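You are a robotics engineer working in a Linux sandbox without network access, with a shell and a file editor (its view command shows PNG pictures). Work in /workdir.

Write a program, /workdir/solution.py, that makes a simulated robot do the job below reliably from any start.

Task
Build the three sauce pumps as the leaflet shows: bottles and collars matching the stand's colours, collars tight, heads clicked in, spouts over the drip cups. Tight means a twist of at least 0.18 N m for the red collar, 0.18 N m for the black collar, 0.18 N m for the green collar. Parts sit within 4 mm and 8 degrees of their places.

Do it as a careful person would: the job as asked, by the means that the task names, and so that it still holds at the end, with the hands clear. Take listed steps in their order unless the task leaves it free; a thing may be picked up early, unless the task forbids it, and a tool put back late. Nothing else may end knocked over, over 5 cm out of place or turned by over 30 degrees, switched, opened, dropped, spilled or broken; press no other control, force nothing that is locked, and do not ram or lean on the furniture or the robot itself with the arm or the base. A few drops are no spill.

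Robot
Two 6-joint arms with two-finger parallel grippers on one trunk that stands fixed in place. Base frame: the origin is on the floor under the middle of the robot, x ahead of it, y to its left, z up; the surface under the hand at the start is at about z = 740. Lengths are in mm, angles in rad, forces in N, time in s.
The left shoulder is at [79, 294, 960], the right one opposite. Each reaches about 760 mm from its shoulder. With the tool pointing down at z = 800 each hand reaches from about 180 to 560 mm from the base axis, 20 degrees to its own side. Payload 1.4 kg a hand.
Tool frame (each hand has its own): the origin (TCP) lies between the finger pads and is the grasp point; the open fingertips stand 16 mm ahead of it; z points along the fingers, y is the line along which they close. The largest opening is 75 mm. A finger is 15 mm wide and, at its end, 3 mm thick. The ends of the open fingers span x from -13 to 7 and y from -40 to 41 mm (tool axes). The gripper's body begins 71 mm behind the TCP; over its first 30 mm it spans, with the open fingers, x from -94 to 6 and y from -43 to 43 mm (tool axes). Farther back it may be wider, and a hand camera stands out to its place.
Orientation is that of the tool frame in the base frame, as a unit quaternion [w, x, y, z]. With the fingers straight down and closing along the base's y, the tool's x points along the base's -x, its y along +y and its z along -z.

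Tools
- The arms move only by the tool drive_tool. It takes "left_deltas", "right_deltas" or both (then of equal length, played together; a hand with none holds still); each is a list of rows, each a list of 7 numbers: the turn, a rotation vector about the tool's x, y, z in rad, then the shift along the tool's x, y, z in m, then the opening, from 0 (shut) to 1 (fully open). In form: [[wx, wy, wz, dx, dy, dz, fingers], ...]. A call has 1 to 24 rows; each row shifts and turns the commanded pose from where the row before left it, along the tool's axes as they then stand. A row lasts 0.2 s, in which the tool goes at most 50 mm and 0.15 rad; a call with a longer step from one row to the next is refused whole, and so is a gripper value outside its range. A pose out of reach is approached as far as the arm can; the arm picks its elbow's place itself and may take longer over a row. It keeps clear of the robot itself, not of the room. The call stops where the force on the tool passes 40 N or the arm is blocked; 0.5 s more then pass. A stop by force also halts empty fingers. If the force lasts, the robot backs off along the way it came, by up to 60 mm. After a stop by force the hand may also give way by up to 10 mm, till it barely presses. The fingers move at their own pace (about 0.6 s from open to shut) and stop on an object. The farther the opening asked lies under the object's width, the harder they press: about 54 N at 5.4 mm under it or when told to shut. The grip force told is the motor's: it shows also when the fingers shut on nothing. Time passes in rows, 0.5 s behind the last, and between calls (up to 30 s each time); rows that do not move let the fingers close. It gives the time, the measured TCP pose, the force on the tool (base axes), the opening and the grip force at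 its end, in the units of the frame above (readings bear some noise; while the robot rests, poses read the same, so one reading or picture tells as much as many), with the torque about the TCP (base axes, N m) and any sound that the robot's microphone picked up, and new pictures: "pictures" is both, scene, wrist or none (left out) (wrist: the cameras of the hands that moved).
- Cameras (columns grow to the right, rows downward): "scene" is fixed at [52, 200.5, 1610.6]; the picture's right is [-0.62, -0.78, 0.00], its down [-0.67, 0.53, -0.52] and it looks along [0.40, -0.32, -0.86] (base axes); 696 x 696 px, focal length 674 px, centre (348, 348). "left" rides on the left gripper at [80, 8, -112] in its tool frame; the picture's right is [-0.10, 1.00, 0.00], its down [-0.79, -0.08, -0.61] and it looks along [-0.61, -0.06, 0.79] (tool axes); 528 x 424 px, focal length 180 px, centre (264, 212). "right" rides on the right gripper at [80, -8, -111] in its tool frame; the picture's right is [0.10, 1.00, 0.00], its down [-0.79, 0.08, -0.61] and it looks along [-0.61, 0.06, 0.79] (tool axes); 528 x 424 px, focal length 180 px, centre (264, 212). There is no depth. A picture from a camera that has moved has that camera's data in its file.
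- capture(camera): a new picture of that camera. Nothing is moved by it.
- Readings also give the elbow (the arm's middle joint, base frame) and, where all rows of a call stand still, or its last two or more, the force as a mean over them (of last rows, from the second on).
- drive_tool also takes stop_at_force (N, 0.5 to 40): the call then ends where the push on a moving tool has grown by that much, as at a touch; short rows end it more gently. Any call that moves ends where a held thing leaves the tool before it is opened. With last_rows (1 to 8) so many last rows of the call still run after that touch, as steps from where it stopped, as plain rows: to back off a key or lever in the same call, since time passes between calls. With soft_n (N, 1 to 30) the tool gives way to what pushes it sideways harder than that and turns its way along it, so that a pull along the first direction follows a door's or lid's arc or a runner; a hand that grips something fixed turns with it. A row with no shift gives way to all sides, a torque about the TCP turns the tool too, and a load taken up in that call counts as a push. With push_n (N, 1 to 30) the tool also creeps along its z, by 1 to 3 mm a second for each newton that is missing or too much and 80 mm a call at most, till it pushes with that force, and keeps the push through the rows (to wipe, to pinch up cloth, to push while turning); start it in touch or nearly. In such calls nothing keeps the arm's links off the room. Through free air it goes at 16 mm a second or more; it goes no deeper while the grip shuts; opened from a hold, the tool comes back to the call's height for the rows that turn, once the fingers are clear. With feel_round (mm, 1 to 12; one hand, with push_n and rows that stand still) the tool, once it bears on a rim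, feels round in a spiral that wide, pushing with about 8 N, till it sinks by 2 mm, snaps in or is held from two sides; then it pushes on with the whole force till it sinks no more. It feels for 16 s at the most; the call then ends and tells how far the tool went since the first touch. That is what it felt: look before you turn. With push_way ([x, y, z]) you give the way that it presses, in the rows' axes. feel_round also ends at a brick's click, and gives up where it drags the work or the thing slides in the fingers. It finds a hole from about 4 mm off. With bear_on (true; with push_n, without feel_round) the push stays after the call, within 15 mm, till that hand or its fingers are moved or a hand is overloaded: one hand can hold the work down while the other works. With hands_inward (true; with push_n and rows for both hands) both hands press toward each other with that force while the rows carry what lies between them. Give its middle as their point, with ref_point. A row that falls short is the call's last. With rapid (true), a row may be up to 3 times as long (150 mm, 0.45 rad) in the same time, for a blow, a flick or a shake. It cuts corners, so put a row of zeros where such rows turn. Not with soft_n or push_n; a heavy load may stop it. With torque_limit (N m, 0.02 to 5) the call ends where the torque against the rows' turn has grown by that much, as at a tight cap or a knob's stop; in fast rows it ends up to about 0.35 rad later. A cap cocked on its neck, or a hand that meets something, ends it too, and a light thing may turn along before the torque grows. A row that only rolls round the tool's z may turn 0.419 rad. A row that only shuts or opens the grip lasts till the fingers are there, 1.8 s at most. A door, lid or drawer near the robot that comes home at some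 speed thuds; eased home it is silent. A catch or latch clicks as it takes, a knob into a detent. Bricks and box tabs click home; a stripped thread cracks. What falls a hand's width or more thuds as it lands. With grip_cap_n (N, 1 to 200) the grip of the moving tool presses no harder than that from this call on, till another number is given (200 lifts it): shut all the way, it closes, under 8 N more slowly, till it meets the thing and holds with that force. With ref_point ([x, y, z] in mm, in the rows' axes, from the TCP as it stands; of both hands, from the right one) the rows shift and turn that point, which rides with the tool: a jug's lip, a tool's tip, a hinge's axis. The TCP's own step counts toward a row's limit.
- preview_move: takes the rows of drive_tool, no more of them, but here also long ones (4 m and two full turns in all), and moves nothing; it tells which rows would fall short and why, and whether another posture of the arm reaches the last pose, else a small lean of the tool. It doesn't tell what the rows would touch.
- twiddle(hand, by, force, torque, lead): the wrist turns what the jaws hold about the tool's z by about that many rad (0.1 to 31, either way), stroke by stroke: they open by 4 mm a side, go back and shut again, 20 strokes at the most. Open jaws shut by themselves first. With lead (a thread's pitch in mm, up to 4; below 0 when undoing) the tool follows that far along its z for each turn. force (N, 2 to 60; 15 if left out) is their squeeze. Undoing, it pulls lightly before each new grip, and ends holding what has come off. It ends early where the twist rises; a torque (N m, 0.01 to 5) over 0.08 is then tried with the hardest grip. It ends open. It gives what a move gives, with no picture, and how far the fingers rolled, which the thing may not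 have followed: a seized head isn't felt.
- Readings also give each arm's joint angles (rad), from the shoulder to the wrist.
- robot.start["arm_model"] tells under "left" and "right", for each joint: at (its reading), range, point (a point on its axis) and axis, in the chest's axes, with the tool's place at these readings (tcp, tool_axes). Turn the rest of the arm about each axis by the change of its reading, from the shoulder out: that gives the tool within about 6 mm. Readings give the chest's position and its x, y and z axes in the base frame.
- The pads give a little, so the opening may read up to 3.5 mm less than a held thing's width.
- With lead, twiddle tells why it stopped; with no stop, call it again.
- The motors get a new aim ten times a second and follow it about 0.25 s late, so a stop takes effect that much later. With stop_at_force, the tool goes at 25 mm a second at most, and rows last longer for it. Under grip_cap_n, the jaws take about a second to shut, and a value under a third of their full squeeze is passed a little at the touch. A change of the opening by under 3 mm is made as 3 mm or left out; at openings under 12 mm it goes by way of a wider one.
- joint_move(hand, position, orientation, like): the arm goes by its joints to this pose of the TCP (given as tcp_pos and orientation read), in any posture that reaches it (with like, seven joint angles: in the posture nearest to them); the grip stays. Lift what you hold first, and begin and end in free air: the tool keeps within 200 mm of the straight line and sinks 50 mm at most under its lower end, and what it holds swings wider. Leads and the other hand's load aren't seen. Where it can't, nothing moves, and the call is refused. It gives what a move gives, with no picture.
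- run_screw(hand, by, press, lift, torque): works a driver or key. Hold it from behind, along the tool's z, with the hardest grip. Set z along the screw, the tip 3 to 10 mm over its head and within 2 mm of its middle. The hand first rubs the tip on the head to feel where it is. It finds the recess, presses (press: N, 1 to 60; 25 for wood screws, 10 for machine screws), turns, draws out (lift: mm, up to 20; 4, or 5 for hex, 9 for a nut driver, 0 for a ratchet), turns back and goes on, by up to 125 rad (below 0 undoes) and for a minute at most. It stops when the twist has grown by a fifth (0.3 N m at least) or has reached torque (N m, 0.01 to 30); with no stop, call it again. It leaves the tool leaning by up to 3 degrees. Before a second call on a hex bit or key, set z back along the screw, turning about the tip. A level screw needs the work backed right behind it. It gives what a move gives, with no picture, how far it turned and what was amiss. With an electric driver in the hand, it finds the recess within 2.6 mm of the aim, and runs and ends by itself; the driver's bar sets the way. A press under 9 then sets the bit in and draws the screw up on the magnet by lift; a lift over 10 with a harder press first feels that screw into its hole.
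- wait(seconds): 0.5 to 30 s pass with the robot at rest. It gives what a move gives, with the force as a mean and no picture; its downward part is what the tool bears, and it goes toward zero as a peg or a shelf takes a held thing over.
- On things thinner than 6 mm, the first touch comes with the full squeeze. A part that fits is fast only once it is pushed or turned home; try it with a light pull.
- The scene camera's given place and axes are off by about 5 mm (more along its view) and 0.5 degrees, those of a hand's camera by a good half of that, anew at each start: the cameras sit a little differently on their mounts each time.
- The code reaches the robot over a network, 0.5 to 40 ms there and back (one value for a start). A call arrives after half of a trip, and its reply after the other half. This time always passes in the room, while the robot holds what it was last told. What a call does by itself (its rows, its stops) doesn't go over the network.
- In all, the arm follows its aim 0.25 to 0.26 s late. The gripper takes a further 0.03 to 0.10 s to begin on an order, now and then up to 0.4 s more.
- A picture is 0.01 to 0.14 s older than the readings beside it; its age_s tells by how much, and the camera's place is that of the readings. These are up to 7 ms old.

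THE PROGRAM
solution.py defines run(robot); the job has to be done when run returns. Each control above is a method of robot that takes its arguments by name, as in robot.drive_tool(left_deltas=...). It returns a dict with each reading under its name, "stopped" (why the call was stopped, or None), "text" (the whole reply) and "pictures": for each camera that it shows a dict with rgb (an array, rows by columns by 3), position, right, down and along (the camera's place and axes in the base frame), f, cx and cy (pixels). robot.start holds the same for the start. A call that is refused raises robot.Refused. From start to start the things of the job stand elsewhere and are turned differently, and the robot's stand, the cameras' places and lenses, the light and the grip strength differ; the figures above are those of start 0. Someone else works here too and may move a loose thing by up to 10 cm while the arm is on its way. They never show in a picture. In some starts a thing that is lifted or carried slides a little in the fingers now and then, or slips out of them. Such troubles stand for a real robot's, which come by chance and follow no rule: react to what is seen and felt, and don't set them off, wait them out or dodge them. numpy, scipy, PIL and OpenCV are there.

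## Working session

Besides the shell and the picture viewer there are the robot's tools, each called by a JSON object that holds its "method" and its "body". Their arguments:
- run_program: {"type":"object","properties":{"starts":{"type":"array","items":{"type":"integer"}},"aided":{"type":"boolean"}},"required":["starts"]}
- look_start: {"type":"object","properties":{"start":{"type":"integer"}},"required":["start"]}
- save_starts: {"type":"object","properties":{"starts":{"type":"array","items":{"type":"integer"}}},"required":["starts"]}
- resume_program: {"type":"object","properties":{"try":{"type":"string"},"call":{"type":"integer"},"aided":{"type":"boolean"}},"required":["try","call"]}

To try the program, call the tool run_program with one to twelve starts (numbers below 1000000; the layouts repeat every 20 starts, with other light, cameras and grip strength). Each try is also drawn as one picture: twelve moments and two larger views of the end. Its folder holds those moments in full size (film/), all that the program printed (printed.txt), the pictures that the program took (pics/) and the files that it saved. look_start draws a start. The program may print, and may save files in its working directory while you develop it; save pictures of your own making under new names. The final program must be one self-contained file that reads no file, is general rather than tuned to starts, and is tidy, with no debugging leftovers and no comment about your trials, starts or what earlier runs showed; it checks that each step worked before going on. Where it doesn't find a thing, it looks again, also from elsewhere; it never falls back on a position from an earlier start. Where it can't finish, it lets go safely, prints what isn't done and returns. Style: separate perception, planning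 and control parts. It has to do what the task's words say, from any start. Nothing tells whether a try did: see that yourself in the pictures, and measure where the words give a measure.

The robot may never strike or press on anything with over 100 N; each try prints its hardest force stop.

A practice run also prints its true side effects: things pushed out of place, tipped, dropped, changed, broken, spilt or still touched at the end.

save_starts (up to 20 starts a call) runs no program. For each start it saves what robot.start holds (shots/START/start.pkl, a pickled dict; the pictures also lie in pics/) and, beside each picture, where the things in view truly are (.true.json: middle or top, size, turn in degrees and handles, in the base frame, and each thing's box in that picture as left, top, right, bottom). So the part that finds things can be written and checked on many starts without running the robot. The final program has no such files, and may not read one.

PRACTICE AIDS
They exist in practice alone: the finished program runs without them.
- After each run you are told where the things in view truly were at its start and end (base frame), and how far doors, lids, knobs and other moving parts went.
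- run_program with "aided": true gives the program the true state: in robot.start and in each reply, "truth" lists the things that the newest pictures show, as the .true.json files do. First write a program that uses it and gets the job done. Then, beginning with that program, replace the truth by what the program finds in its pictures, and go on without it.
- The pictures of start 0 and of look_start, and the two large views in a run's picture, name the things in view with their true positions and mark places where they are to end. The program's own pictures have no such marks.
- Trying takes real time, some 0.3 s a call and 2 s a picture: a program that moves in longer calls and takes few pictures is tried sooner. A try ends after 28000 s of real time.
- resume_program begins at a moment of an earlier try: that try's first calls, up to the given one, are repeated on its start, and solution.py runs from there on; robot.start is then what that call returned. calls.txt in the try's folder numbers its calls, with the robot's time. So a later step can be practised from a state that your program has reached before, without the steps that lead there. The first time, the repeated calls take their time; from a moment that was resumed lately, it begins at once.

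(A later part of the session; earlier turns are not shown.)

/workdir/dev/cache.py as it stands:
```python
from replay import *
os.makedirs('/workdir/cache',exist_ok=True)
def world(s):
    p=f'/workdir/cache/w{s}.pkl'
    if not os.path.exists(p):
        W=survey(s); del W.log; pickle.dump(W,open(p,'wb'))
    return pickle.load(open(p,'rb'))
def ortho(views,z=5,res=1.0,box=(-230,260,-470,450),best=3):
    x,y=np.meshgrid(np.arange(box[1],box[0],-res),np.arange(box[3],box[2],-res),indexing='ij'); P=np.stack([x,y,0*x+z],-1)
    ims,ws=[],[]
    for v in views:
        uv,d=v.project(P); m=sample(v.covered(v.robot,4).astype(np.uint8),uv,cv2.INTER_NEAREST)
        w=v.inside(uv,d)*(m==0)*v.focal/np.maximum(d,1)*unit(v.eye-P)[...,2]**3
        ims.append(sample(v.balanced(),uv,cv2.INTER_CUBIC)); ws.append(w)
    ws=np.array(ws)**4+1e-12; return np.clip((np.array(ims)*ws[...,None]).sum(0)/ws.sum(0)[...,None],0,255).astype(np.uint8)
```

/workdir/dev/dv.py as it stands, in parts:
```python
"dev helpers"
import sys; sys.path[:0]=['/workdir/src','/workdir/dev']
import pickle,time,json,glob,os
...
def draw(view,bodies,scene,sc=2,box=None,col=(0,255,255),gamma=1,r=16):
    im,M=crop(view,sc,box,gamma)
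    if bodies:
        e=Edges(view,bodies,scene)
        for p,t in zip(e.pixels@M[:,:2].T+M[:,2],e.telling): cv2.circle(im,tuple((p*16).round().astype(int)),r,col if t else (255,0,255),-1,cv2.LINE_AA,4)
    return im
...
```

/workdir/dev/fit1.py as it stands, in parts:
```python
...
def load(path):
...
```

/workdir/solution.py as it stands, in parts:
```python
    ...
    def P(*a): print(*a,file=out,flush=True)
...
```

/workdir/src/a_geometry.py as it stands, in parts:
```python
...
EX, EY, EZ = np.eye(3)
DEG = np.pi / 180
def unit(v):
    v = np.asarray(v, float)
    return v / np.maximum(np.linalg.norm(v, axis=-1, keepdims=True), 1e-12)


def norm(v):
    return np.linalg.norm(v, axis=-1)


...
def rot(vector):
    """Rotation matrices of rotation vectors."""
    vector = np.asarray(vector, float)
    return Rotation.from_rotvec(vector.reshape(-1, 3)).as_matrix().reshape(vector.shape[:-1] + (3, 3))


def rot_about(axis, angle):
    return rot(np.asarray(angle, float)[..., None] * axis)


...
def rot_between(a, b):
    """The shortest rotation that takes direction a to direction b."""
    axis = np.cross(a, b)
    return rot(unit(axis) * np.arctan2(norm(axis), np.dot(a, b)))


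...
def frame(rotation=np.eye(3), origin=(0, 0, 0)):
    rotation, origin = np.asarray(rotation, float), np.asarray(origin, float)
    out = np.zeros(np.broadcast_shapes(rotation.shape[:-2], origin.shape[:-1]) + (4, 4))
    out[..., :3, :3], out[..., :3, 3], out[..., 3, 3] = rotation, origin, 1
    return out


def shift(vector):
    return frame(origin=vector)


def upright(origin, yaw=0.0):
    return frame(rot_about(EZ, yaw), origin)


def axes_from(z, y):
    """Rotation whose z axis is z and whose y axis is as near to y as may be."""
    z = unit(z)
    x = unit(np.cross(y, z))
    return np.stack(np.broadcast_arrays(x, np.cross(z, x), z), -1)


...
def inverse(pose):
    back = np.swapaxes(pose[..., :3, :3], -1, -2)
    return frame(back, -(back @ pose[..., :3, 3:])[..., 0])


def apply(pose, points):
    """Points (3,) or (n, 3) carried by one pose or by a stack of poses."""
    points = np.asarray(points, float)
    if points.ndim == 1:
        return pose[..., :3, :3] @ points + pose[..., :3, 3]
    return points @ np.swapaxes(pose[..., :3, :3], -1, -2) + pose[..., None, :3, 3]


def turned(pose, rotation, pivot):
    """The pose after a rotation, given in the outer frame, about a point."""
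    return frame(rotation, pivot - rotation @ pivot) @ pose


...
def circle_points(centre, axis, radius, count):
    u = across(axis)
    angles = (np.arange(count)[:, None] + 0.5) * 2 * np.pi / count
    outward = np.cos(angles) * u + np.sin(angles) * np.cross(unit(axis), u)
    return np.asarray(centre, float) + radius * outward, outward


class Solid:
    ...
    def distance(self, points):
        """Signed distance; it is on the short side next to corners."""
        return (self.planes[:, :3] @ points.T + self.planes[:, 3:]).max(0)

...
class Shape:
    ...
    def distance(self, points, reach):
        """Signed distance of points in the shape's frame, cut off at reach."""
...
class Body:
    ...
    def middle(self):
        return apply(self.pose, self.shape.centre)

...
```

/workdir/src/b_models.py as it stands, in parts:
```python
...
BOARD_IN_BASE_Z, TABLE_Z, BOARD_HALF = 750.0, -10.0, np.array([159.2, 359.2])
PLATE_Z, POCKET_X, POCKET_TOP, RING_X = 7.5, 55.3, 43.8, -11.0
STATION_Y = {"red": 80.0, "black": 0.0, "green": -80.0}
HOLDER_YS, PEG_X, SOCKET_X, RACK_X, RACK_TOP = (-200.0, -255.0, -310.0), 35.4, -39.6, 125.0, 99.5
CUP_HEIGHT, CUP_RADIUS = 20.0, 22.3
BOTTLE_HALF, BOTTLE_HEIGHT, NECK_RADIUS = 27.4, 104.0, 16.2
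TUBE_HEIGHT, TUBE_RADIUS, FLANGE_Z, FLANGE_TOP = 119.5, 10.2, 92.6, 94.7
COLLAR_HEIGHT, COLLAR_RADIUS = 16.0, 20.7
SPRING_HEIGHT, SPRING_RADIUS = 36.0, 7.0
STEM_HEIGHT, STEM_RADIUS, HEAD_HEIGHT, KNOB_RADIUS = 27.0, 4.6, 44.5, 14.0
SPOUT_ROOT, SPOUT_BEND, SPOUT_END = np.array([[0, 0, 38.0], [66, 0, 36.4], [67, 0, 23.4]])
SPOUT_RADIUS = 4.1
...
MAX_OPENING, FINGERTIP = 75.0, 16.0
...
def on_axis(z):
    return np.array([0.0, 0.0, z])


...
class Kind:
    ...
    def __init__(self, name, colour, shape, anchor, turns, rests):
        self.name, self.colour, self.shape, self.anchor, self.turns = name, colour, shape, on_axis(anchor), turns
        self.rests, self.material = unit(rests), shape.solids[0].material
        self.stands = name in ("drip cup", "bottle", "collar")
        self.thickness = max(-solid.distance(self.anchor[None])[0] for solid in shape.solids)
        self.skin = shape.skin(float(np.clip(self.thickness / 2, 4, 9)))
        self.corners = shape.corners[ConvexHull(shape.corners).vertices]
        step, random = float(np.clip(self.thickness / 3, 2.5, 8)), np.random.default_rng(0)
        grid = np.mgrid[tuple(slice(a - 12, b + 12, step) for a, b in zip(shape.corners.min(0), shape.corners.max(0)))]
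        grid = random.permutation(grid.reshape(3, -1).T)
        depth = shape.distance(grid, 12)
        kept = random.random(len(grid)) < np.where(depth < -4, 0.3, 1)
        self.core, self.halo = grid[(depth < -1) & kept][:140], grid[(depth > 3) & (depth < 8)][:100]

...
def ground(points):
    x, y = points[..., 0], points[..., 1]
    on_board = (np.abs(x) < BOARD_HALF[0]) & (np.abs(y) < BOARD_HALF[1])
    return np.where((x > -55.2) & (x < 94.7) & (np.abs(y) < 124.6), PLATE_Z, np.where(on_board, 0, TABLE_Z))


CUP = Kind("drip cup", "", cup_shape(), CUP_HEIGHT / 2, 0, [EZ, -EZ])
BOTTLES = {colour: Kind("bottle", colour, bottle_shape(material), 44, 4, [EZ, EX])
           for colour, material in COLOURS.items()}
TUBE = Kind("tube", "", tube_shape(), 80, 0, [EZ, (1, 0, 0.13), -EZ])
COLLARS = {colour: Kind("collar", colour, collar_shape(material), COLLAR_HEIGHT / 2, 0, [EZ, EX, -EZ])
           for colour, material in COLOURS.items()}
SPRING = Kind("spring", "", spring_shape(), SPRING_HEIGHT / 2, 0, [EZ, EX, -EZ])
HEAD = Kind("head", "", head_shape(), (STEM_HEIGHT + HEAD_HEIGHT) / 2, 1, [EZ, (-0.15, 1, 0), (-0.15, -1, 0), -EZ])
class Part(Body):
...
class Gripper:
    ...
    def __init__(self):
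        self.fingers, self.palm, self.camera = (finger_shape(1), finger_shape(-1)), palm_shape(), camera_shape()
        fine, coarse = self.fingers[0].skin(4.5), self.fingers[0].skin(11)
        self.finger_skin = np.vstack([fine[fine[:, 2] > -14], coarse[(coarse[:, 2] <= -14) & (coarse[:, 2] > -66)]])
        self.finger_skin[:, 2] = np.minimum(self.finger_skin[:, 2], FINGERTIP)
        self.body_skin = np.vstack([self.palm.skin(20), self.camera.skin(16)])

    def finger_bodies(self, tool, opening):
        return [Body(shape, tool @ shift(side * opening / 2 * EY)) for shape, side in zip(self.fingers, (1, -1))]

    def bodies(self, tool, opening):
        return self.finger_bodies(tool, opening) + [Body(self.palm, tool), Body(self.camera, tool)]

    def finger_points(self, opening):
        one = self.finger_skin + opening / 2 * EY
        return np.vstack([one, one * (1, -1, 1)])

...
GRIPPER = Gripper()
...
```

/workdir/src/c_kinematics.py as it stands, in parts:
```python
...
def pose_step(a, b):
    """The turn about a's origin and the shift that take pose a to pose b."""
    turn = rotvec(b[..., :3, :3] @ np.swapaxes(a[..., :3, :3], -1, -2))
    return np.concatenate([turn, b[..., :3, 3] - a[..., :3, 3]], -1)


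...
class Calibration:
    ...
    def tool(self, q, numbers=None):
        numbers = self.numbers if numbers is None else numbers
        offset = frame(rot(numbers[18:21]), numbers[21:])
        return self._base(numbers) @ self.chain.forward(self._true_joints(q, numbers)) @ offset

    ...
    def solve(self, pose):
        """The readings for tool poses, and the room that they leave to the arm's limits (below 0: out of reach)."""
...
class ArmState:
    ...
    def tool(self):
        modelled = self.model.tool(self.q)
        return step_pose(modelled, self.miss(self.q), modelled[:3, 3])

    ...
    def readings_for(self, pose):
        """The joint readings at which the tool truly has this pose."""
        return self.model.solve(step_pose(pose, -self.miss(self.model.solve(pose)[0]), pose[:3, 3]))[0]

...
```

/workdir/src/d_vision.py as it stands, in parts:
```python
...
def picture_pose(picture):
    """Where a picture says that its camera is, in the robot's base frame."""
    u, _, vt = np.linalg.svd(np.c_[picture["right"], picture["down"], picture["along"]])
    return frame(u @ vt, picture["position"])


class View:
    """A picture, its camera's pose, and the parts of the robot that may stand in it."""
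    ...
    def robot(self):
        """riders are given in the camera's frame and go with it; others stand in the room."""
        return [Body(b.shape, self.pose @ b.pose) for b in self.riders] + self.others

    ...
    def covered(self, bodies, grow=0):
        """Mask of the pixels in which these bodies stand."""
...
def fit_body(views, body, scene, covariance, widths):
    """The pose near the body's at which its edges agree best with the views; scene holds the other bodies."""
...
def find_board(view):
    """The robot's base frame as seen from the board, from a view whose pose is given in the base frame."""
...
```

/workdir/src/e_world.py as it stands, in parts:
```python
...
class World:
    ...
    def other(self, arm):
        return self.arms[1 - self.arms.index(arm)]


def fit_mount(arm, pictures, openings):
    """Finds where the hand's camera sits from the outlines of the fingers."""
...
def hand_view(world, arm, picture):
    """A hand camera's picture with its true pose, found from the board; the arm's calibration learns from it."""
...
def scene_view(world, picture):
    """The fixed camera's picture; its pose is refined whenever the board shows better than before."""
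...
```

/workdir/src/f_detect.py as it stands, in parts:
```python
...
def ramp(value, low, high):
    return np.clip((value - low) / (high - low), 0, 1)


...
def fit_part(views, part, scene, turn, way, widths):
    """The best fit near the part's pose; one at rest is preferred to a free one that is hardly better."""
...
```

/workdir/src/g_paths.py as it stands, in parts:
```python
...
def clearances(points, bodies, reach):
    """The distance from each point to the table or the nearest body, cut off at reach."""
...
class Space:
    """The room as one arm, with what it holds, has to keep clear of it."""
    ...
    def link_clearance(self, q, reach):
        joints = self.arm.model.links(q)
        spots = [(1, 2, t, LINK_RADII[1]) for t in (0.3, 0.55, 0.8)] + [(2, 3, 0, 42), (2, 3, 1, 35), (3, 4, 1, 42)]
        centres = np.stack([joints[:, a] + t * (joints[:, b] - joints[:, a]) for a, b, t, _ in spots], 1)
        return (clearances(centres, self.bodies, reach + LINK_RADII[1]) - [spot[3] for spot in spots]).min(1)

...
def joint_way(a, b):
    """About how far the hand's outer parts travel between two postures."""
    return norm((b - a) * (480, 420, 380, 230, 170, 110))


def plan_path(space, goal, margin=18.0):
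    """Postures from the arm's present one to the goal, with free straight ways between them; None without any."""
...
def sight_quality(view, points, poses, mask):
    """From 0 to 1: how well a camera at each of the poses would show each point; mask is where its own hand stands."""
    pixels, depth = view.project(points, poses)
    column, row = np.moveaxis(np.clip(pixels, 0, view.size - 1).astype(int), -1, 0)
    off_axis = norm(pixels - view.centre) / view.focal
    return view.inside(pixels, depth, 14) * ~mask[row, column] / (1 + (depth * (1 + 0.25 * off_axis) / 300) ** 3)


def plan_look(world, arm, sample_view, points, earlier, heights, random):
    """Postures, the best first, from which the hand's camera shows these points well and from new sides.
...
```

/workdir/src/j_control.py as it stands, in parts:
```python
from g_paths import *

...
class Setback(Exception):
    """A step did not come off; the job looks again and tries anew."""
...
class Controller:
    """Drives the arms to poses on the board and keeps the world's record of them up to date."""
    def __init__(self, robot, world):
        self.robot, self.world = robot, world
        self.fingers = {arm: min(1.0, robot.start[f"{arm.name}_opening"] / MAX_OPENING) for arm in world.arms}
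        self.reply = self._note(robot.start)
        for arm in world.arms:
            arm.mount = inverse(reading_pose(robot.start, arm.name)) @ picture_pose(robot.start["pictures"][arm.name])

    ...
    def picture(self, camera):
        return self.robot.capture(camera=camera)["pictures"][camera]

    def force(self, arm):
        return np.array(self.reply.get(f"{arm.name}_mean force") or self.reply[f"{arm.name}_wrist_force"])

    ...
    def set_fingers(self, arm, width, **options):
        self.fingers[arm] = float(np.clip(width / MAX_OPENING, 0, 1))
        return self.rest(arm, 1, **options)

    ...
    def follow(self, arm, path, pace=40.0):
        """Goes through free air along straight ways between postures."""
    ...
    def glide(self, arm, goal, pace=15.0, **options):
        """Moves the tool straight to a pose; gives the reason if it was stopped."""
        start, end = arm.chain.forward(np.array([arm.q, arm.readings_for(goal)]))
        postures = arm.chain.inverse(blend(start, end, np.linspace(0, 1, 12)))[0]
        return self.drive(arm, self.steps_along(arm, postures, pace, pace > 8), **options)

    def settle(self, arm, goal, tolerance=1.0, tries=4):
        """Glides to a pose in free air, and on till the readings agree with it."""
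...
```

```bash
cd /workdir && cat > src/h_grasps.py <<'E'
from g_paths import *

# ======================================================================================================================
# Planning: how a part is taken, and by way of which resting places it gets to its goal
# ======================================================================================================================

PAD_X, FINGER_ROOM, WAY_IN = -1.0, 6.0, 42.0
REGRASP_COST, NO_WAY = 4.0, 1e3


@dataclass
class Grips:
    """A table of grips: the tool's pose in the part's frame, the width between the pads, and what speaks against it."""
    tools: np.ndarray
    widths: np.ndarray
    costs: np.ndarray
    sites: np.ndarray


def grip_sites(kind):
    """Places to pinch: the point, the closing directions, the width there and a cost."""
    def around(axis, count, span):
        return list(rot_about(axis, np.arange(count) * span / count) @ (EY if axis is not EY else EX))

    if kind.name == "drip cup":
        return [(on_axis(CUP_HEIGHT - 1), [EY], 2 * CUP_RADIUS, 0)]
    if kind.name == "bottle":
        return [(on_axis(z), [EY], 2 * BOTTLE_HALF, cost) for z, cost in ((68, 0), (54, 0.2), (36, 0.4))] + [
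            (on_axis(BOTTLE_HEIGHT - 7), around(EZ, 6, np.pi / 2), 2 * NECK_RADIUS, 0.8)]
    if kind.name == "tube":
        return [(on_axis(z), [EY], 2 * TUBE_RADIUS, cost) for z, cost in ((106, 0), (111, 0.1), (115, 0.5), (80, 0.3))
                ] + [(on_axis(z), [EY], 8, cost) for z, cost in ((48, 1.0), (30, 1.5), (12, 2.0))]
    if kind.name == "collar":
        return [(on_axis(z), [EY], 2 * COLLAR_RADIUS, cost) for z, cost in ((9, 0), (12, 0.6))]
    if kind.name == "spring":
        return [(on_axis(z), [EY], 2 * SPRING_RADIUS, cost) for z, cost in ((28, 0), (22, 0.1), (32, 0.5))]
    knob, spout = on_axis((STEM_HEIGHT + HEAD_HEIGHT) / 2), SPOUT_BEND - SPOUT_ROOT
    return ([(knob + z * EZ, around(EZ, 24, 2 * np.pi), 2 * KNOB_RADIUS, cost) for z, cost in ((1, 0), (-5, 0.6))] +
            [(knob + 10.5 * way, [EZ, -EZ], HEAD_HEIGHT - STEM_HEIGHT, 1.2) for way in (EY, -EY, -EX)] +
            [(SPOUT_ROOT + t * spout, around(unit(spout), 16, 2 * np.pi), 2 * SPOUT_RADIUS, cost)
             for t, cost in ((0.37, 0.6), (0.62, 1.4))] +
            [(on_axis(16), around(EZ, 12, 2 * np.pi), 2 * STEM_RADIUS, 1.0)])


def make_grips(kind):
    rows = []
    for site, closings, width, cost in grip_sites(kind):
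        for closing, (depth, extra) in itertools.product(closings, ((3, 0), (7, 0.1), (10.5, 0.4), (12.5, 1.2))):
            start = -EZ if abs(closing[2]) < 0.9 else EY
            axes = rot_about(closing, np.arange(24 if kind.turns == 1 else 36) * (15 if kind.turns == 1 else 10) * DEG)
            axes = axes @ axes_from(start - closing * (start @ closing), closing)
            tools = frame(axes, site - axes @ (PAD_X, 0, depth))
            hand = apply(tools, np.vstack([GRIPPER.points(width + 0.5), GRIPPER.finger_points(width + 5)]))
            free = kind.shape.distance(hand.reshape(-1, 3), 1).reshape(hand.shape[:2]).min(1) > -0.3
            rows += [(tool, width, cost + extra, site) for tool in tools[free]]
    return Grips(*map(np.array, zip(*rows)))


GRIP_TABLES = {}


def grips_of(kind):
    if kind.name not in GRIP_TABLES:
        GRIP_TABLES[kind.name] = make_grips(kind)
    return GRIP_TABLES[kind.name]


def symmetries(kind):
    """The motions in a part's own frame that leave it looking the same."""
    count = kind.turns or 30
    turns = upright(np.zeros(3), np.arange(count) * 2 * np.pi / count)
    flip = frame(rot(np.pi * EX), on_axis(SPRING_HEIGHT))
    return np.concatenate([turns, turns @ flip]) if kind is SPRING else turns


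@dataclass(eq=False)
class Berth:
    """A pose at which a part lies or may be let go; the straight way down to it is lift long."""
    pose: np.ndarray
    lift: float = 25.0
    cost: float = 0.0
    final: bool = False


@dataclass
class Hold:
    """One way to take a part from a berth or to leave it there."""
    arm: ArmState
    berth: Berth
    tool: np.ndarray
    part_pose: np.ndarray
    width: float
    site: np.ndarray
    hand_way: np.ndarray = None
    part_way: np.ndarray = None
    opening: float = 0.0


def posture_cost(arm, tools):
    q, room = arm.model.solve(tools)
    return np.where(room > 0.03, 1.5 * (1 - ramp(room, 0.03, 0.3)) ** 2, NO_WAY), q


def crowding(clearance):
    return np.where(clearance > 0.6, 1.5 * (1 - ramp(clearance, 0.6, 5)) ** 2, NO_WAY)


class Table:
    """What each grip costs one arm at one berth, for each of the part's symmetries."""

    def __init__(self, router, arm, berth, grips):
        self.router, self.arm, self.berth, self.grips = router, arm, berth, grips
        self.part_poses = berth.pose @ router.symmetries
        self.costs = np.full((len(grips.tools), len(self.part_poses)), NO_WAY)
        grip, turn = np.nonzero(router.above_ground(berth, grips, self.part_poses))
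        tools = self.part_poses[turn] @ grips.tools[grip]
        if len(tools):
            here, _ = posture_cost(arm, tools)
            above, _ = posture_cost(arm, shift(berth.lift * EZ) @ tools)
            slant = 1 + tools[:, 2, 2]
            self.costs[grip, turn] = here + 0.5 * above + berth.cost + 1.2 * slant + 0.8 * np.maximum(-tools[:, 2, 0], 0)
        self.checked, self.holds = np.zeros(self.costs.shape, bool), {}

    def best(self):
        return self.costs.min(1)

    def hold(self, grip):
        turn = self.costs[grip].argmin()
        return self.holds.get((grip, turn))

    def examine(self, grip, rank):
        """Brings the room into the cost of this grip and of its rivals; rank is each grip's cost elsewhere."""
        turn = self.costs[grip].argmin()
        if self.checked[grip, turn]:
            pose = self.part_poses[turn]
            hold = Hold(self.arm, self.berth, pose @ self.grips.tools[grip], pose, self.grips.widths[grip],
                        apply(pose, self.grips.sites[grip]))
            self.costs[grip, turn] += self.router.find_ways(hold)
            self.holds[grip, turn] = hold
            return
        total = np.where(self.checked, np.inf, self.costs + rank[:, None])
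        total[grip, turn] = -1
        batch = np.argsort(total, axis=None)[:150]
        grips, turns = np.unravel_index(batch[total.ravel()[batch] < NO_WAY], total.shape)
        tools = self.part_poses[turns] @ self.grips.tools[grips]
        self.costs[grips, turns] += crowding(self.router.hand_clearance(tools, self.grips.widths[grips] + 5))
        self.checked[grips, turns] = True


def hand_points(tools, openings):
    """Points on the hand at tool poses, each with its own opening."""
    side = np.zeros((len(GRIPPER.points(0)), 3))
    side[:2 * len(GRIPPER.finger_skin), 1] = np.repeat([0.5, -0.5], len(GRIPPER.finger_skin))
    local = GRIPPER.points(0) + np.reshape(openings, (-1, 1, 1)) * side
    return local @ np.swapaxes(tools[:, :3, :3], 1, 2) + tools[:, None, :3, 3]


class Router:
    """Plans the grips and resting places by which one part gets to one of its goals."""

    def __init__(self, world, part, goals, random, ignoring=()):
        self.world, self.part, self.kind, self.goals, self.random = world, part, part.kind, goals, random
        self.grips, self.symmetries = grips_of(part.kind), symmetries(part.kind)
        self.bodies = world.bodies([part, *ignoring])
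        self.loose = [b for b in self.bodies if isinstance(b, Part) and b.station is None]
        self.firm = [b for b in self.bodies if b not in self.loose]
        self.tables, self.ground_cache, self.stops = {}, {}, []

    def above_ground(self, berth, grips, part_poses):
        """Which grips keep the hand's outermost points above the part's own lowest level."""
        floor = TABLE_Z if berth.final or berth not in self.stops else float(ground(berth.pose[:3, 3]))
        key = (id(grips), *np.round(berth.pose[2, :3], 3), round(berth.pose[2, 3] - floor, 1))
        if key not in self.ground_cache:
            up = np.einsum("sj,gjk->gsk", part_poses[:, 2], grips.tools)
            lowest = (up[..., :3] @ GRIPPER.extremes.T).min(-1) + up[..., 3]
            tips = up[..., 3] + up[..., 2] * FINGERTIP - np.abs(up[..., 1]) * (grips.widths[:, None] / 2 + 5)
            self.ground_cache[key] = np.minimum(lowest, tips) > floor + 0.5
        return self.ground_cache[key]

    def hand_clearance(self, tools, openings, bodies=None):
        points = hand_points(tools, openings)
        bulk = np.where(np.arange(points.shape[1]) < 2 * len(GRIPPER.finger_skin), 0, 3.0)
        return (clearances(points, self.bodies if bodies is None else bodies, 9) - bulk).min(1)

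    def find_ways(self, hold):
        """Fills in how the open hand and the held part come and go; gives what that adds to the cost."""
        back, own = -hold.tool[:3, 2], Body(self.kind.shape, hold.part_pose)
        space, steps = Space(self.world, hold.arm, [self.part]), np.array([0, 0.1, 0.25, 0.45, 0.7, 1])[:, None]
        space.bodies = self.bodies

        def along(way, shares):
            tools = shift(shares * way) @ hold.tool
            posture, q = posture_cost(hold.arm, tools)
            return tools, posture.max() + crowding(space.link_clearance(q[[0, -1]], 15).min() - 6)

        options = []
        for way, room in itertools.product(WAY_IN * unit([back, back + EZ, EZ]), (FINGER_ROOM, 3)):
            opening = min(hold.width + 2 * room, MAX_OPENING)
            tools, cost = along(way, steps)
            if cost < NO_WAY:
                cost += 0.5 * crowding(self.hand_clearance(tools, opening).min()) + 0.1 * (FINGER_ROOM - room)
                cost += crowding(own.distance(hand_points(tools, opening).reshape(-1, 3), 9).min() + 1.5)
                options.append((cost, way, opening))
        hand_cost, hold.hand_way, hold.opening = min(options, key=lambda option: option[0], default=(NO_WAY, None, 0))
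        if hand_cost >= NO_WAY:
            return NO_WAY
        options, skin = [], apply(hold.part_pose, self.kind.skin)
        for extra, way in self.part_ways(hold):
            shares = np.linspace(0, 1, int(norm(way) / 7) + 2)[:, None]
            tools, cost = along(way, shares)
            if cost < NO_WAY and self.hand_clearance(tools, hold.width).min() > 0.3:
                if not hold.berth.final:
                    swept = skin + (shares * way)[:, None]
                    firm, loose = (clearances(swept, bodies, 8).min(1) for bodies in (self.firm, self.loose))
                    cost += NO_WAY * (firm.min() < min(firm[0], 0) - 1.5 or firm[-1] < 4)
                    cost += 0.4 * np.clip(min(loose[0], 0) - 1 - loose.min(), 0, 6)
                options.append((cost + extra, way))
                if cost < 0.5:
                    break
        part_cost, hold.part_way = min(options, key=lambda option: option[0], default=(NO_WAY, None))
        return 0.3 * (hand_cost + part_cost) if part_cost < NO_WAY else NO_WAY

    def part_ways(self, hold):
        yield 0, hold.berth.lift * EZ
        if not hold.berth.final and hold.berth not in self.stops:
            sideways = circle_points(np.zeros(3), EZ, 1, 10)[0]
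            yield 1, 45 * unit(EZ - hold.tool[:3, 2])
            for length, rise in ((45, 30), (70, 22), (110, 22)):
                for way in sideways[np.argsort(sideways[:, 0])]:
                    yield 1.5 + length / 50, length * way + rise * EZ

    def table(self, arm, berth, grips):
        if (arm, berth, id(grips)) not in self.tables:
            self.tables[arm, berth, id(grips)] = Table(self, arm, berth, grips)
        return self.tables[arm, berth, id(grips)]

    def add_stops(self, count):
        """Free places on the board at which the part may be put down for another grip."""
        rests = [up for up in self.kind.rests if up[2] > -0.9 or self.kind.turns == 1]
        rests = [up for up in rests if up[2] < 0.9 or self.kind.name not in ("tube", "head")]
        rests = [up for up in rests if up[2] > 0.9 or self.kind.name not in ("collar", "spring")]
        if self.kind.name == "bottle" and self.part.pose[2, 2] > 0.7:
            rests = rests[:1]
        spots = np.c_[self.random.uniform((-135, -335), (125, 335), (1500, 2)), np.zeros(1500)]
        spots = spots[ground(spots) == 0]
        turns = rot_about(EZ, self.random.uniform(0, 2 * np.pi, len(spots))) @ np.array(
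            [rot_between(up, EZ) if up[2] > -0.9 else rot(np.pi * EX) for up in rests])[np.arange(len(spots)) % len(rests)]
        poses = frame(turns, spots - turns @ self.kind.shape.centre)
        corners = apply(poses, self.kind.corners)
        poses = shift(-corners[..., 2].min(1)[:, None] * EZ) @ poses
        poses = poses[(np.abs(corners[..., :2]) < BOARD_HALF - 8).all((1, 2))]
        outline = apply(poses, self.kind.skin[::4]) + 30 * EZ * 0
        room = np.minimum.reduce([body.distance(outline.reshape(-1, 3), 40) for body in self.bodies[1:]])
        room = room.reshape(len(poses), -1).min(1)
        for k in np.argsort(-room * self.random.uniform(0.6, 1, len(room)))[:count]:
            if room[k] > 8:
                self.stops.append(Berth(poses[k], cost=0.02 * (40 - room[k]) + 1.5 * (poses[k][2, 2] < -0.9)))

    def _cheapest(self, grips, arms, first):
        """The cheapest chain of (table, grip, each grip's cost elsewhere) as far as the tables know, and its cost."""
        def lowest(entries):
            costs = np.array([cost for cost, _ in entries])
            return costs.min(0), [entries[k][1] for k in costs.argmin(0)]

        def onward(arm, table_of, stop_costs):
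            entries = [(table_of(goal).best(), (goal, None)) for goal in self.goals]
            entries += [(table_of(stop).best() + cost, (stop, rest)) for stop, (cost, rest) in stop_costs.items()]
            return lowest(entries)

        def leaving(berth, ahead):
            options = []
            for arm, (cost, links) in ahead.items():
                rank = cost + self.grips.costs
                total = self.table(arm, berth, self.grips).best() + rank
                options.append((total.min(), arm, total.argmin(), rank, links[total.argmin()]))
            return min(options, key=lambda option: option[0])

        def chain(berth, option):
            _, arm, grip, rank, link = option
            taken = self.table(arm, berth, self.grips)
            return [(taken, grip, rank)] + arrival(arm, self.grips, grip, link, taken.best() + self.grips.costs)

        def arrival(arm, table, grip, link, rank):
            berth, rest = link
            return [(self.table(arm, berth, table), grip, rank)] + (chain(berth, rest) if rest else [])

        stop_costs = {}
        for _ in range(3 if self.stops else 1):
            ahead = {arm: onward(arm, lambda b: self.table(arm, b, self.grips), stop_costs) for arm in self.world.arms}
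            earlier, stop_costs = stop_costs, {}
            for stop in self.stops:
                option = leaving(stop, ahead)
                stop_costs[stop] = (option[0] + REGRASP_COST, option)
        if first:
            option = leaving(first, {arm: ahead[arm] for arm in arms})
            return option[0], chain(first, option)
        cost, links = onward(arms[0], lambda b: self.table(arms[0], b, grips), earlier)
        return cost[0], arrival(arms[0], grips, 0, links[0], np.zeros(1))

    def _search(self, grips, arms, first, limit):
        for _ in range(limit):
            cost, chain = self._cheapest(grips, arms, first)
            if cost >= NO_WAY:
                break
            open_links = [link for link in chain if link[0].hold(link[1]) is None]
            if not open_links:
                return cost, [table.hold(grip) for table, grip, _ in chain]
            for table, grip, rank in open_links:
                before = table.costs[grip].min()
                table.examine(grip, rank)
                if table.costs[grip].min() > before + 1:
                    break
        return NO_WAY, []

    def _plan(self, grips, arms, first):
        best = self._search(grips, arms, first, 150)
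        if best[0] > REGRASP_COST + 3:
            self.add_stops(60)
            best = min(best, self._search(grips, arms, first, 400), key=lambda result: result[0])
        return best

    def plan_taking(self):
        """The cost and the holds, taking and leaving by turns, from where the part lies."""
        return self._plan(self.grips, self.world.arms, Berth(self.part.pose, lift_of(self.part)))

    def plan_leaving(self, arm, site):
        """The same for a part that the arm holds already."""
        held = Grips(inverse(arm.in_hand)[None], np.array([arm.opening + 1]), np.zeros(1), site[None])
        return self._plan(held, [arm], None)


def lift_of(part):
    """How far the part has to go straight up to be free."""
    x, y = part.pose[:2, 3]
    if part.kind is TUBE and part.pose[2, 2] > 0.9 and abs(x - RACK_X) < 20 and abs(y - HOLDER_YS[1]) < 80:
        return RACK_TOP + 12 - part.pose[2, 3]
    return 45.0
E
python - <<'E'
s=open('/workdir/src/b_models.py').read()
s=s.replace('''        self.body_skin = np.vstack([self.palm.skin(20), self.camera.skin(16)])
''','''        self.body_skin = np.vstack([self.palm.skin(20), self.camera.skin(16)])
        self.extremes = self.points(0)[np.unique((self.points(0) @ circle_points(np.zeros(3), EY, 1, 60)[0].T).argmax(0))]
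        self.extremes = np.vstack([self.extremes, self.extremes * (1, -1, 1)])
''')
open('/workdir/src/b_models.py','w').write(s)
E
sed -i 's/^from g_paths import \*/from h_grasps import */' src/j_control.py
cat > dev/plan.py <<'E'
from cache import *
KINDS={str(k):k for k in [CUP,TUBE,SPRING,HEAD,*BOTTLES.values(),*COLLARS.values()]}
HOME=np.array([-0.75,-0.1,1.75,1.2,1.57,-0.4])
def known(s):
    W=world(s); L=pickle.load(open(f'/workdir/cache/p{s}.pkl','rb')); W.obstacles=L[-1][1]
    W.parts=[Part(KINDS[n],p) for n,p in L[:-1]]; return W
def goals(kind,c):
    y=STATION_Y[c]; P=lambda z,yaw=0:upright((POCKET_X,y,z),yaw); top=PLATE_Z+BOTTLE_HEIGHT; tz=top-FLANGE_Z
    if kind is CUP: return [Berth(upright((RING_X,y,PLATE_Z)),25,0,True)]
    if kind.name=='bottle': return [Berth(P(PLATE_Z+d),50-d,d/10,True) for d in (0,10)]
    if kind is TUBE: return [Berth(P(tz+d),FLANGE_Z+10-d,d/20,True) for d in (0,12,24)]
    if kind.name=='collar': return [Berth(P(top-4),40,0,True)]
    if kind is SPRING: return [Berth(P(tz+TUBE_HEIGHT-d),d+10,(22-d)/8,True) for d in (22,16,10)]
    return [Berth(P(tz+TUBE_HEIGHT-12,np.pi+a),22,abs(a)*.6,True) for a in np.arange(-8,9)*15*DEG]
def desc(h):
    t=h.tool; return f"{h.arm.name[0]}({t[0,3]:.0f},{t[1,3]:.0f},{t[2,3]:.0f} w{h.width:.0f} tilt{np.degrees(np.arccos(-t[2,2])):.0f})"
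def run(s):
    W=known(s); out=[]; rng=np.random.default_rng(0)
    for name in ('drip cup','bottle','tube','collar','spring','head'):
        todo=[p for p in W.parts if p.kind.name==name]
        for c in ('red','black','green'):
            ps=[p for p in todo if p.kind.colour in('',c)]
            if not ps: continue
            p=min(ps,key=lambda p:p.middle[0]-3*p.middle[2]); todo.remove(p); t=time.time()
            G=goals(p.kind,c); cost,H=Router(W,p,G,rng).plan_taking(); t=time.time()-t
            if cost>4 or t>3 or len(sys.argv)==2: out.append(f"{s:2d} {str(p.kind):13s} at {p.middle.round()} up {p.pose[2,2]:.1f} cost {cost:.1f} t {t:.1f} "+' '.join(map(desc,H)))
            p.pose=G[0].pose if name!='head' else G[8].pose; p.station=c
    return '\n'.join(out)
if __name__=='__main__':
    for k in KINDS.values(): t=time.time(); n=len(grips_of(k).tools); t=time.time()-t; t>.01 and print(k,n,round(t,2))
    from multiprocessing import Pool
    with Pool(2) as P:
        for o in P.imap(run,[int(a) for a in sys.argv[1:]] or range(20)): print(o,flush=True)
E
export OMP_NUM_THREADS=1 OPENBLAS_NUM_THREADS=1; time python dev/plan.py 0
```

```text
tube 699 0.14
spring 432 0.01
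head 4331 0.89
red bottle 797 0.1
red collar 288 0.02
 0 drip cup      at [-170.   -7.    6.] up 0.9 cost 0.1 t 0.1 r(-175,-7,17 w45 tilt12) r(-11,80,30 w45 tilt20)
 0 drip cup      at [-125.  216.   10.] up 1.0 cost 0.3 t 0.1 r(-125,216,26 w45 tilt10) r(-11,0,34 w45 tilt10)
 0 drip cup      at [-21. 200.  10.] up 1.0 cost 0.3 t 0.1 r(-20,198,22 w45 tilt10) r(-13,-80,29 w45 tilt10)
 0 red bottle    at [ 14. 304.  53.] up 1.0 cost 1.6 t 0.2 r(13,301,70 w55 tilt40) r(53,80,77 w55 tilt40)
 0 black bottle  at [118. 226.  52.] up 1.0 cost 2.5 t 0.1 r(114,222,102 w32 tilt41) r(53,-5,109 w32 tilt40)
 0 green bottle  at [120. 304.  52.] up 1.0 cost 2.9 t 0.1 r(113,304,71 w55 tilt60) r(49,-80,78 w55 tilt60)
 0 tube          at [ -80. -167.   12.] up 0.1 cost 1.3 t 0.2 r(-122,-202,24 w20 tilt23) r(52,84,134 w20 tilt60)
 0 tube          at [ 125. -310.   67.] up 1.0 cost 1.7 t 0.3 r(122,-310,120 w20 tilt40) r(53,-1,132 w20 tilt40)
 0 tube          at [  92. -179.   16.] up 0.0 cost 4.3 t 0.3 r(94,-227,23 w20 tilt56) r(47,-86,126 w20 tilt80)
 0 red collar    at [-131.  321.    8.] up 1.0 cost 1.2 t 0.2 r(-134,322,19 w41 tilt20) r(54,82,127 w41 tilt20)
 0 black collar  at [-189.  173.   -2.] up -1.0 cost 1000.0 t 0.6 
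 0 green collar  at [-60. 325.   8.] up 1.0 cost 1.3 t 0.1 r(-66,327,18 w41 tilt40) r(53,-86,125 w41 tilt40)
 0 spring        at [ -19. -352.   18.] up 1.0 cost 1.6 t 0.4 r(-22,-355,42 w14 tilt30) r(52,83,158 w14 tilt30)
 0 spring        at [ 183. -254.    8.] up -1.0 cost 1000.0 t 1.8 
 0 spring        at [ 181. -134.   -3.] up -0.0 cost 1000.0 t 1.2 
 0 head          at [-112. -238.   10.] up -0.0 cost 3.7 t 0.3 r(-112,-218,21 w8 tilt24) r(30,68,169 w8 tilt68)
 0 head          at [-107.  -82.   10.] up 0.0 cost 4.2 t 0.4 r(-100,-115,24 w28 tilt26) r(53,-10,159 w28 tilt75)
 0 head          at [ -69. -310.   23.] up 1.0 cost 0.5 t 0.2 r(-42,-310,40 w28 tilt15) r(54,-80,166 w28 tilt15)
real	0m8.797s
user	0m8.635s
sys	0m0.145s
```

```bash
cd /workdir && cat > dev/dbg.py <<'E'
"debug helpers for runs"
import pickle,time,os,sys,json
import numpy as np, cv2
np.set_printoptions(precision=1,suppress=True,linewidth=220)
STATE=dict(out=None,calls=0,time=0,n=0)
def P(*a):
    if STATE['out'] is None: STATE['out']=open('out.txt','a')
    print(f"[{STATE['calls']:4d} {STATE['time']:5.0f}s cpu{time.process_time():4.0f}]",*[round(float(x),2) if isinstance(x,(float,np.floating)) else x for x in a],file=STATE['out'],flush=True)
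class Counting:
    def __init__(s,robot): s._r=robot; s.last=robot.start; s.truth=robot.start.get('truth')
    def __getattr__(s,k):
        v=getattr(s._r,k)
        if not callable(v) or k=='Refused': return v
        def f(**kw):
            STATE['calls']+=1; r=v(**kw); STATE['time']=r.get('time',STATE['time']); s.truth=r.get('truth') or s.truth
            if k!='capture':
                s.last=r
                with open('replies.txt','a') as o: print(STATE['calls'],k,{a:b for a,b in kw.items() if 'deltas' not in a},'|',' '.join(l for l in r['text'].split('\n') if not l.startswith(('left_','right_','chest','time'))),file=o)
            return r
        return f
def snap(view,bodies,scene,tag,centre=None,half=70,sc=4):
    from dv import draw,around
    os.makedirs('dbg',exist_ok=True); STATE['n']+=1
    box=around(view,centre,half) if centre is not None else None
    im=draw(view,bodies,scene,sc=sc if box else 1.2,box=box,gamma=.75,r=14)
    cv2.putText(im,f"{STATE['calls']} {tag}",(4,16),0,.5,(255,255,0),1,cv2.LINE_AA)
    cv2.imwrite(f"dbg/{STATE['calls']:04d}_{STATE['n']:03d}_{tag.replace(' ','_')}.jpg",im[...,::-1])
E
cat > src/k_skills.py <<'E'
from j_control import *
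from dbg import P, snap  #dbg

# ======================================================================================================================
# Skills: looking, taking and leaving
# ======================================================================================================================

HOME = np.array([-0.75, -0.1, 1.75, 1.2, 1.57, -0.4])
GRIP_FORCE = {"drip cup": 12, "bottle": 45, "tube": 45, "collar": 45, "spring": 25, "head": 45}


class Hands:
    def __init__(self, robot):
        first = robot.start["pictures"]["scene"]
        self.world = World(find_board(View(first, picture_pose(first))))
        self.control, self.random = Controller(robot, self.world), np.random.default_rng(0)
        self.world.views.append(scene_view(self.world, first))
        self.last_view = {}

    def look(self, arm):
        view = self.last_view[arm] = hand_view(self.world, arm, self.control.picture(arm.name))
        if arm.held:
            arm.held.pose = arm.tool @ arm.in_hand
        if not view.located: P('NOT LOCATED', view.fit.count, view.fit.support)  #dbg
        return view

    def look_from_above(self):
        return scene_view(self.world, self.control.picture("scene"))

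    def find_mount(self, arm):
        pictures, openings = [], []
        for width in (MAX_OPENING, 25):
            self.control.set_fingers(arm, width)
            self.control.rest(arm)
            pictures.append(self.control.picture(arm.name))
            openings.append(arm.opening)
        arm.mount = fit_mount(arm, pictures, openings).pose

    def park(self, arm):
        if joint_way(arm.q, HOME) > 60:
            self.go(arm, HOME)

    def go(self, arm, posture):
        path = plan_path(Space(self.world, arm), posture)
        if path is None:
            raise Setback("no free way")
        self.control.follow(arm, path)

    def refit(self, part, views, turn=2 * DEG, way=1.5):
        """Corrects a resting part's pose by new views; gives the fit."""
        fit = fit_part(views, part, self.world.bodies([part]), turn, way, (3, 1.5, 1, 0.7))
        P('  refit', part.kind, pose_step(part.pose @ shift(part.shape.centre), fit.pose @ shift(part.shape.centre)) * np.repeat([57.3, 1], 3), fit.count, fit.support)  #dbg
        if fit.support > 0.25 and fit.count > 15:
            part.pose = fit.pose
        snap(views[0], [part], self.world.bodies(), 'refit', part.middle)  #dbg
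        return fit

    def refit_held(self, arm, views, turn=3 * DEG, way=1.5):
        axes = np.kron(np.eye(2), arm.tool[:3, :3])
        covariance = axes @ np.diag(np.array([0.7 * DEG, turn, 0.7 * DEG, way, 0.4, way]) ** 2) @ axes.T
        for view in views:
            view.riders = [body for body in view.riders if body.shape is not arm.held.shape]
        fit = fit_body(views, arm.held, self.world.bodies(), covariance, (3, 1.5, 1, 0.7))
        P('  in hand', arm.held.kind, pose_step(arm.in_hand @ shift(arm.held.shape.centre), inverse(arm.tool) @ fit.pose @ shift(arm.held.shape.centre)) * np.repeat([57.3, 1], 3), fit.count, fit.support)  #dbg
        if fit.support > 0.25 and fit.count > 15:
            arm.held.pose, arm.in_hand = fit.pose, inverse(arm.tool) @ fit.pose
        for v in views: snap(v, [arm.held], self.world.bodies() + [arm.held], 'held', arm.held.middle)  #dbg
        return fit

    def take(self, part, hold):
        arm, control = hold.arm, self.control
        self.park(self.world.other(arm))
        control.set_fingers(arm, hold.opening, grip_cap_n=GRIP_FORCE[part.kind.name])
        part.pose, grip = hold.part_pose, inverse(hold.part_pose) @ hold.tool
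        site = apply(inverse(hold.part_pose), hold.site)
        self.go(arm, arm.readings_for(shift(hold.hand_way) @ hold.tool))
        self.refit(part, [self.look(arm), self.look_from_above()], 4 * DEG, 2.5)
        control.settle(arm, shift(hold.hand_way * 0.6) @ part.pose @ grip, 2.0, 1)
        stopped = control.glide(arm, part.pose @ grip, 8, stop_at_force=12)
        self.refit(part, [self.look(arm)])
        P('at grip', stopped, pose_step(arm.tool, part.pose @ grip) * np.repeat([57.3, 1], 3))  #dbg
        if not stopped:
            control.settle(arm, part.pose @ grip, 1.5, 2)
        in_hand = inverse(arm.tool) @ part.pose
        in_hand = turned(in_hand, rot_between(in_hand[:3, :3] @ grip[:3, 1], EY), apply(in_hand, site))
        control.set_fingers(arm, 0)
        control.rest(arm)
        P('shut', arm.opening, hold.width, control.reply[arm.name + '_grasp_force'])  #dbg
        arm.held, arm.in_hand = part, shift(-apply(in_hand, site)[1] * EY) @ in_hand
        stopped = control.glide(arm, shift(hold.part_way) @ arm.tool)
        self.refit_held(arm, [self.look(arm), self.look_from_above()])
        P('lifted', stopped, arm.opening)  #dbg
        return site

    def bring(self, arm, hold):
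        """Carries the held part to the upper end of the straight way to its berth."""
        self.go(arm, arm.readings_for(shift(hold.part_way) @ hold.tool))
        views = [self.look(arm), self.look_from_above()]
        self.refit_held(arm, views)
        return views

    def let_go(self, arm, hold):
        part = arm.held
        self.control.set_fingers(arm, hold.opening)
        self.control.rest(arm)
        arm.held = None
        self.control.glide(arm, shift(hold.hand_way) @ arm.tool)
        return part
E
cat > dev/exp.py <<'E'
"experiment helpers"
import sys; sys.path[:0]=['/workdir/src','/workdir/dev']
from k_skills import *
import dbg,pickle,time
from dbg import P,snap
from plan import goals,desc,KINDS
np.set_printoptions(precision=1,suppress=True,linewidth=220)
D6=np.repeat([57.3,1],3)
def begin(robot,s):
    R=dbg.Counting(robot); H=Hands(R); W=H.world
    L=pickle.load(open(f'/workdir/cache/p{s}.pkl','rb')); W.obstacles=L[-1][1]; W.parts=[Part(KINDS[n],p) for n,p in L[:-1]]
    for a in W.arms: H.find_mount(a); H.look(a)
    x,y=np.meshgrid(np.arange(-190,211,40.),np.arange(-440,421,40.)); pts=np.stack([x,y,0*x+10],-1).reshape(-1,3)
    H.park(W.arms[1])
    for a,n in zip(W.arms,(2,4)):
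        earlier=[]; pp=pts[pts[:,1]<200] if a.side<0 else pts[pts[:,1]>80]
        for k in range(n):
            for q,gain in plan_look(W,a,H.last_view[a],pp,earlier,(190,260),H.random):
                try: H.go(a,q); break
                except Setback: pass
            v=H.look(a); earlier.append((v.eye,sight_quality(v,pp,v.pose,v.covered(v.robot,8))))
        if a.side>0: H.park(a)
    return H
class Pk(pickle.Pickler):
    def persistent_id(s,o):
        if isinstance(o,Kind): return ('k',str(o))
        if isinstance(o,Shape):
            for n,k in KINDS.items():
                if k.shape is o: return ('s',n)
        if isinstance(o,dbg.Counting): return ('r','')
def save(H,name):
    H.control.reply={k:v for k,v in H.control.reply.items() if k!='pictures'}
    Pk(open(name+'.pkl','wb')).dump((H,dbg.STATE['calls'])); P('SAVED',name)
def load(robot,path):
    R=dbg.Counting(robot)
    class U(pickle.Unpickler):
        def persistent_load(s,i): return R if i[0]=='r' else KINDS[i[1]] if i[0]=='k' else KINDS[i[1]].shape
    H,dbg.STATE['calls']=U(open(path,'rb')).load(); return H
def fetch(H,p,c,G=None):
    G=G or goals(p.kind,c)
    while True:
        cost,holds=Router(H.world,p,G,H.random).plan_taking(); P('PLAN',p.kind,c,cost,*map(desc,holds))
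        site=H.take(p,holds[0]); a=holds[0].arm
        cost,holds=Router(H.world,p,G,H.random).plan_leaving(a,site); P('LEAVE',cost,*map(desc,holds)); h=holds[0]
        V=H.bring(a,h)
        if h.berth.final: return a,h,V
        down(H,a,h); H.let_go(a,h); p.pose=h.part_pose; H.refit(p,[H.look(a)],.1,3)
def down(H,a,h,goal=None):
    C=H.control; goal=h.part_pose if goal is None else goal
    T=goal@inverse(a.in_hand); C.settle(a,shift(h.part_way)@T,.8); P('above',pose_step(a.held.pose,shift(h.part_way)@goal)*D6)
    st=C.glide(a,shift(-2*EZ)@T,8,stop_at_force=9); P('down',st,pose_step(a.held.pose,goal)*D6,C.force(a)); return st
def easiest(H,name,c):
    ps=[p for p in H.world.parts if p.kind.name==name and p.kind.colour in('',c) and p.station is None]
    return min(ps,key=lambda p:Router(H.world,p,goals(p.kind,c),H.random).plan_taking()[0])
E
cat > solution.py <<'E'
import sys; sys.path[:0]=['/workdir/src','/workdir/dev']
from exp import *
def run(robot):
    H=begin(robot,0)
    for name,cs in (('drip cup',['red']),('bottle',['red','green']),('tube',['red','green'])):
        for c in cs:
            p=easiest(H,name,c); a,h,V=fetch(H,p,c)
            goal=h.part_pose
            if name=='tube':
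                b=[b for b in H.world.parts if b.kind is BOTTLES[c]][0]; H.refit(b,V); goal=shift((b.pose[:3,3]-goal[:3,3])*(1,1,0))@goal
            down(H,a,h,goal); H.let_go(a,h); p.station=c; p.pose=shift((goals(p.kind,c)[0].pose[2,3]-p.pose[2,3])*EZ)@p.pose
            H.refit(p,[H.look(a),H.look_from_above()])
        save(H,name)
E
```

```text
(no output)
```

{"method": "run_program", "body": {"starts": [0], "aided": true}}

```text
start 0: the program crashed; ended at 107 s after 88 calls; force stops 1, the hardest at 40 N; side effects: none; picture: runs/009_start0/film.png
truly, at the start (base frame, mm): red bottle middle [504.0, 114.0, 802.0], turned 72.0 degrees; pump tube middle [582.0, -368.0, 765.0], turned 13.0 degrees; spring middle [673.0, -444.0, 758.0], turned 175.0 degrees; drip cup middle [320.0, -197.0, 756.0], turned 167.0 degrees; black bottle middle [608.0, 36.0, 802.0], turned 72.0 degrees; pump tube middle [410.0, -356.0, 762.0], turned -51.0 degrees; spring middle [672.0, -324.0, 747.0], turned -90.0 degrees; drip cup middle [469.0, 10.0, 760.0], turned 178.0 degrees; green bottle middle [610.0, 115.0, 802.0], turned -90.0 degrees; pump tube middle [615.0, -500.0, 816.0], turned -90.0 degrees; spring middle [471.0, -542.0, 768.0], turned -133.0 degrees; drip cup middle [365.0, 26.0, 760.0], turned -90.0 degrees; red collar middle [359.0, 131.0, 758.0], turned -92.0 degrees; pump head middle [377.0, -428.0, 760.0], turned -178.0 degrees; black collar middle [301.0, -17.0, 748.0], turned 26.0 degrees; pump head middle [383.0, -271.0, 760.0], turned 85.0 degrees
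truly, at the end (base frame, mm): red bottle middle [544.0, -109.0, 810.0], turned -180.0 degrees; pump tube middle [582.0, -368.0, 765.0], turned 13.0 degrees; spring middle [673.0, -444.0, 758.0], turned 175.0 degrees; black bottle middle [616.0, 18.0, 802.0], turned 77.0 degrees; pump tube middle [409.0, -355.0, 762.0], turned -51.0 degrees; spring middle [672.0, -324.0, 747.0], turned -90.0 degrees; drip cup middle [479.0, -110.0, 768.0], turned 8.0 degrees; green bottle middle [614.0, 91.0, 802.0], turned -84.0 degrees; pump tube middle [615.0, -500.0, 816.0], turned -90.0 degrees; spring middle [471.0, -542.0, 768.0], turned -133.0 degrees; drip cup middle [365.0, 26.0, 760.0], turned -90.0 degrees; red collar middle [359.0, 131.0, 758.0], turned -92.0 degrees; pump head middle [377.0, -428.0, 760.0], turned -178.0 degrees; black collar middle [301.0, -17.0, 748.0], turned 26.0 degrees; pump head middle [383.0, -271.0, 760.0], turned 85.0 degrees; green collar middle [430.0, 136.0, 758.0], turned -90.0 degrees
Traceback (most recent call last):
  File "solution.py", line 7, in run
    p=easiest(H,name,c); a,h,V=fetch(H,p,c)
                               ~~~~~^^^^^^^
  File "/workdir/dev/exp.py", line 43, in fetch
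    site=H.take(p,holds[0]); a=holds[0].arm
  File "/workdir/src/k_skills.py", line 83, in take
    control.settle(arm, part.pose @ grip, 1.5, 2)
    ~~~~~~~~~~~~~~^^^^^^^^^^^^^^^^^^^^^^^^^^^^^^^
  File "/workdir/src/j_control.py", line 95, in settle
    raise Setback(stopped)
j_control.Setback: stopped in row 1 (right hand): the force on the tool passed its limit at 40 N (the readings are from after the stop); the commanded pose is now the measured one
```

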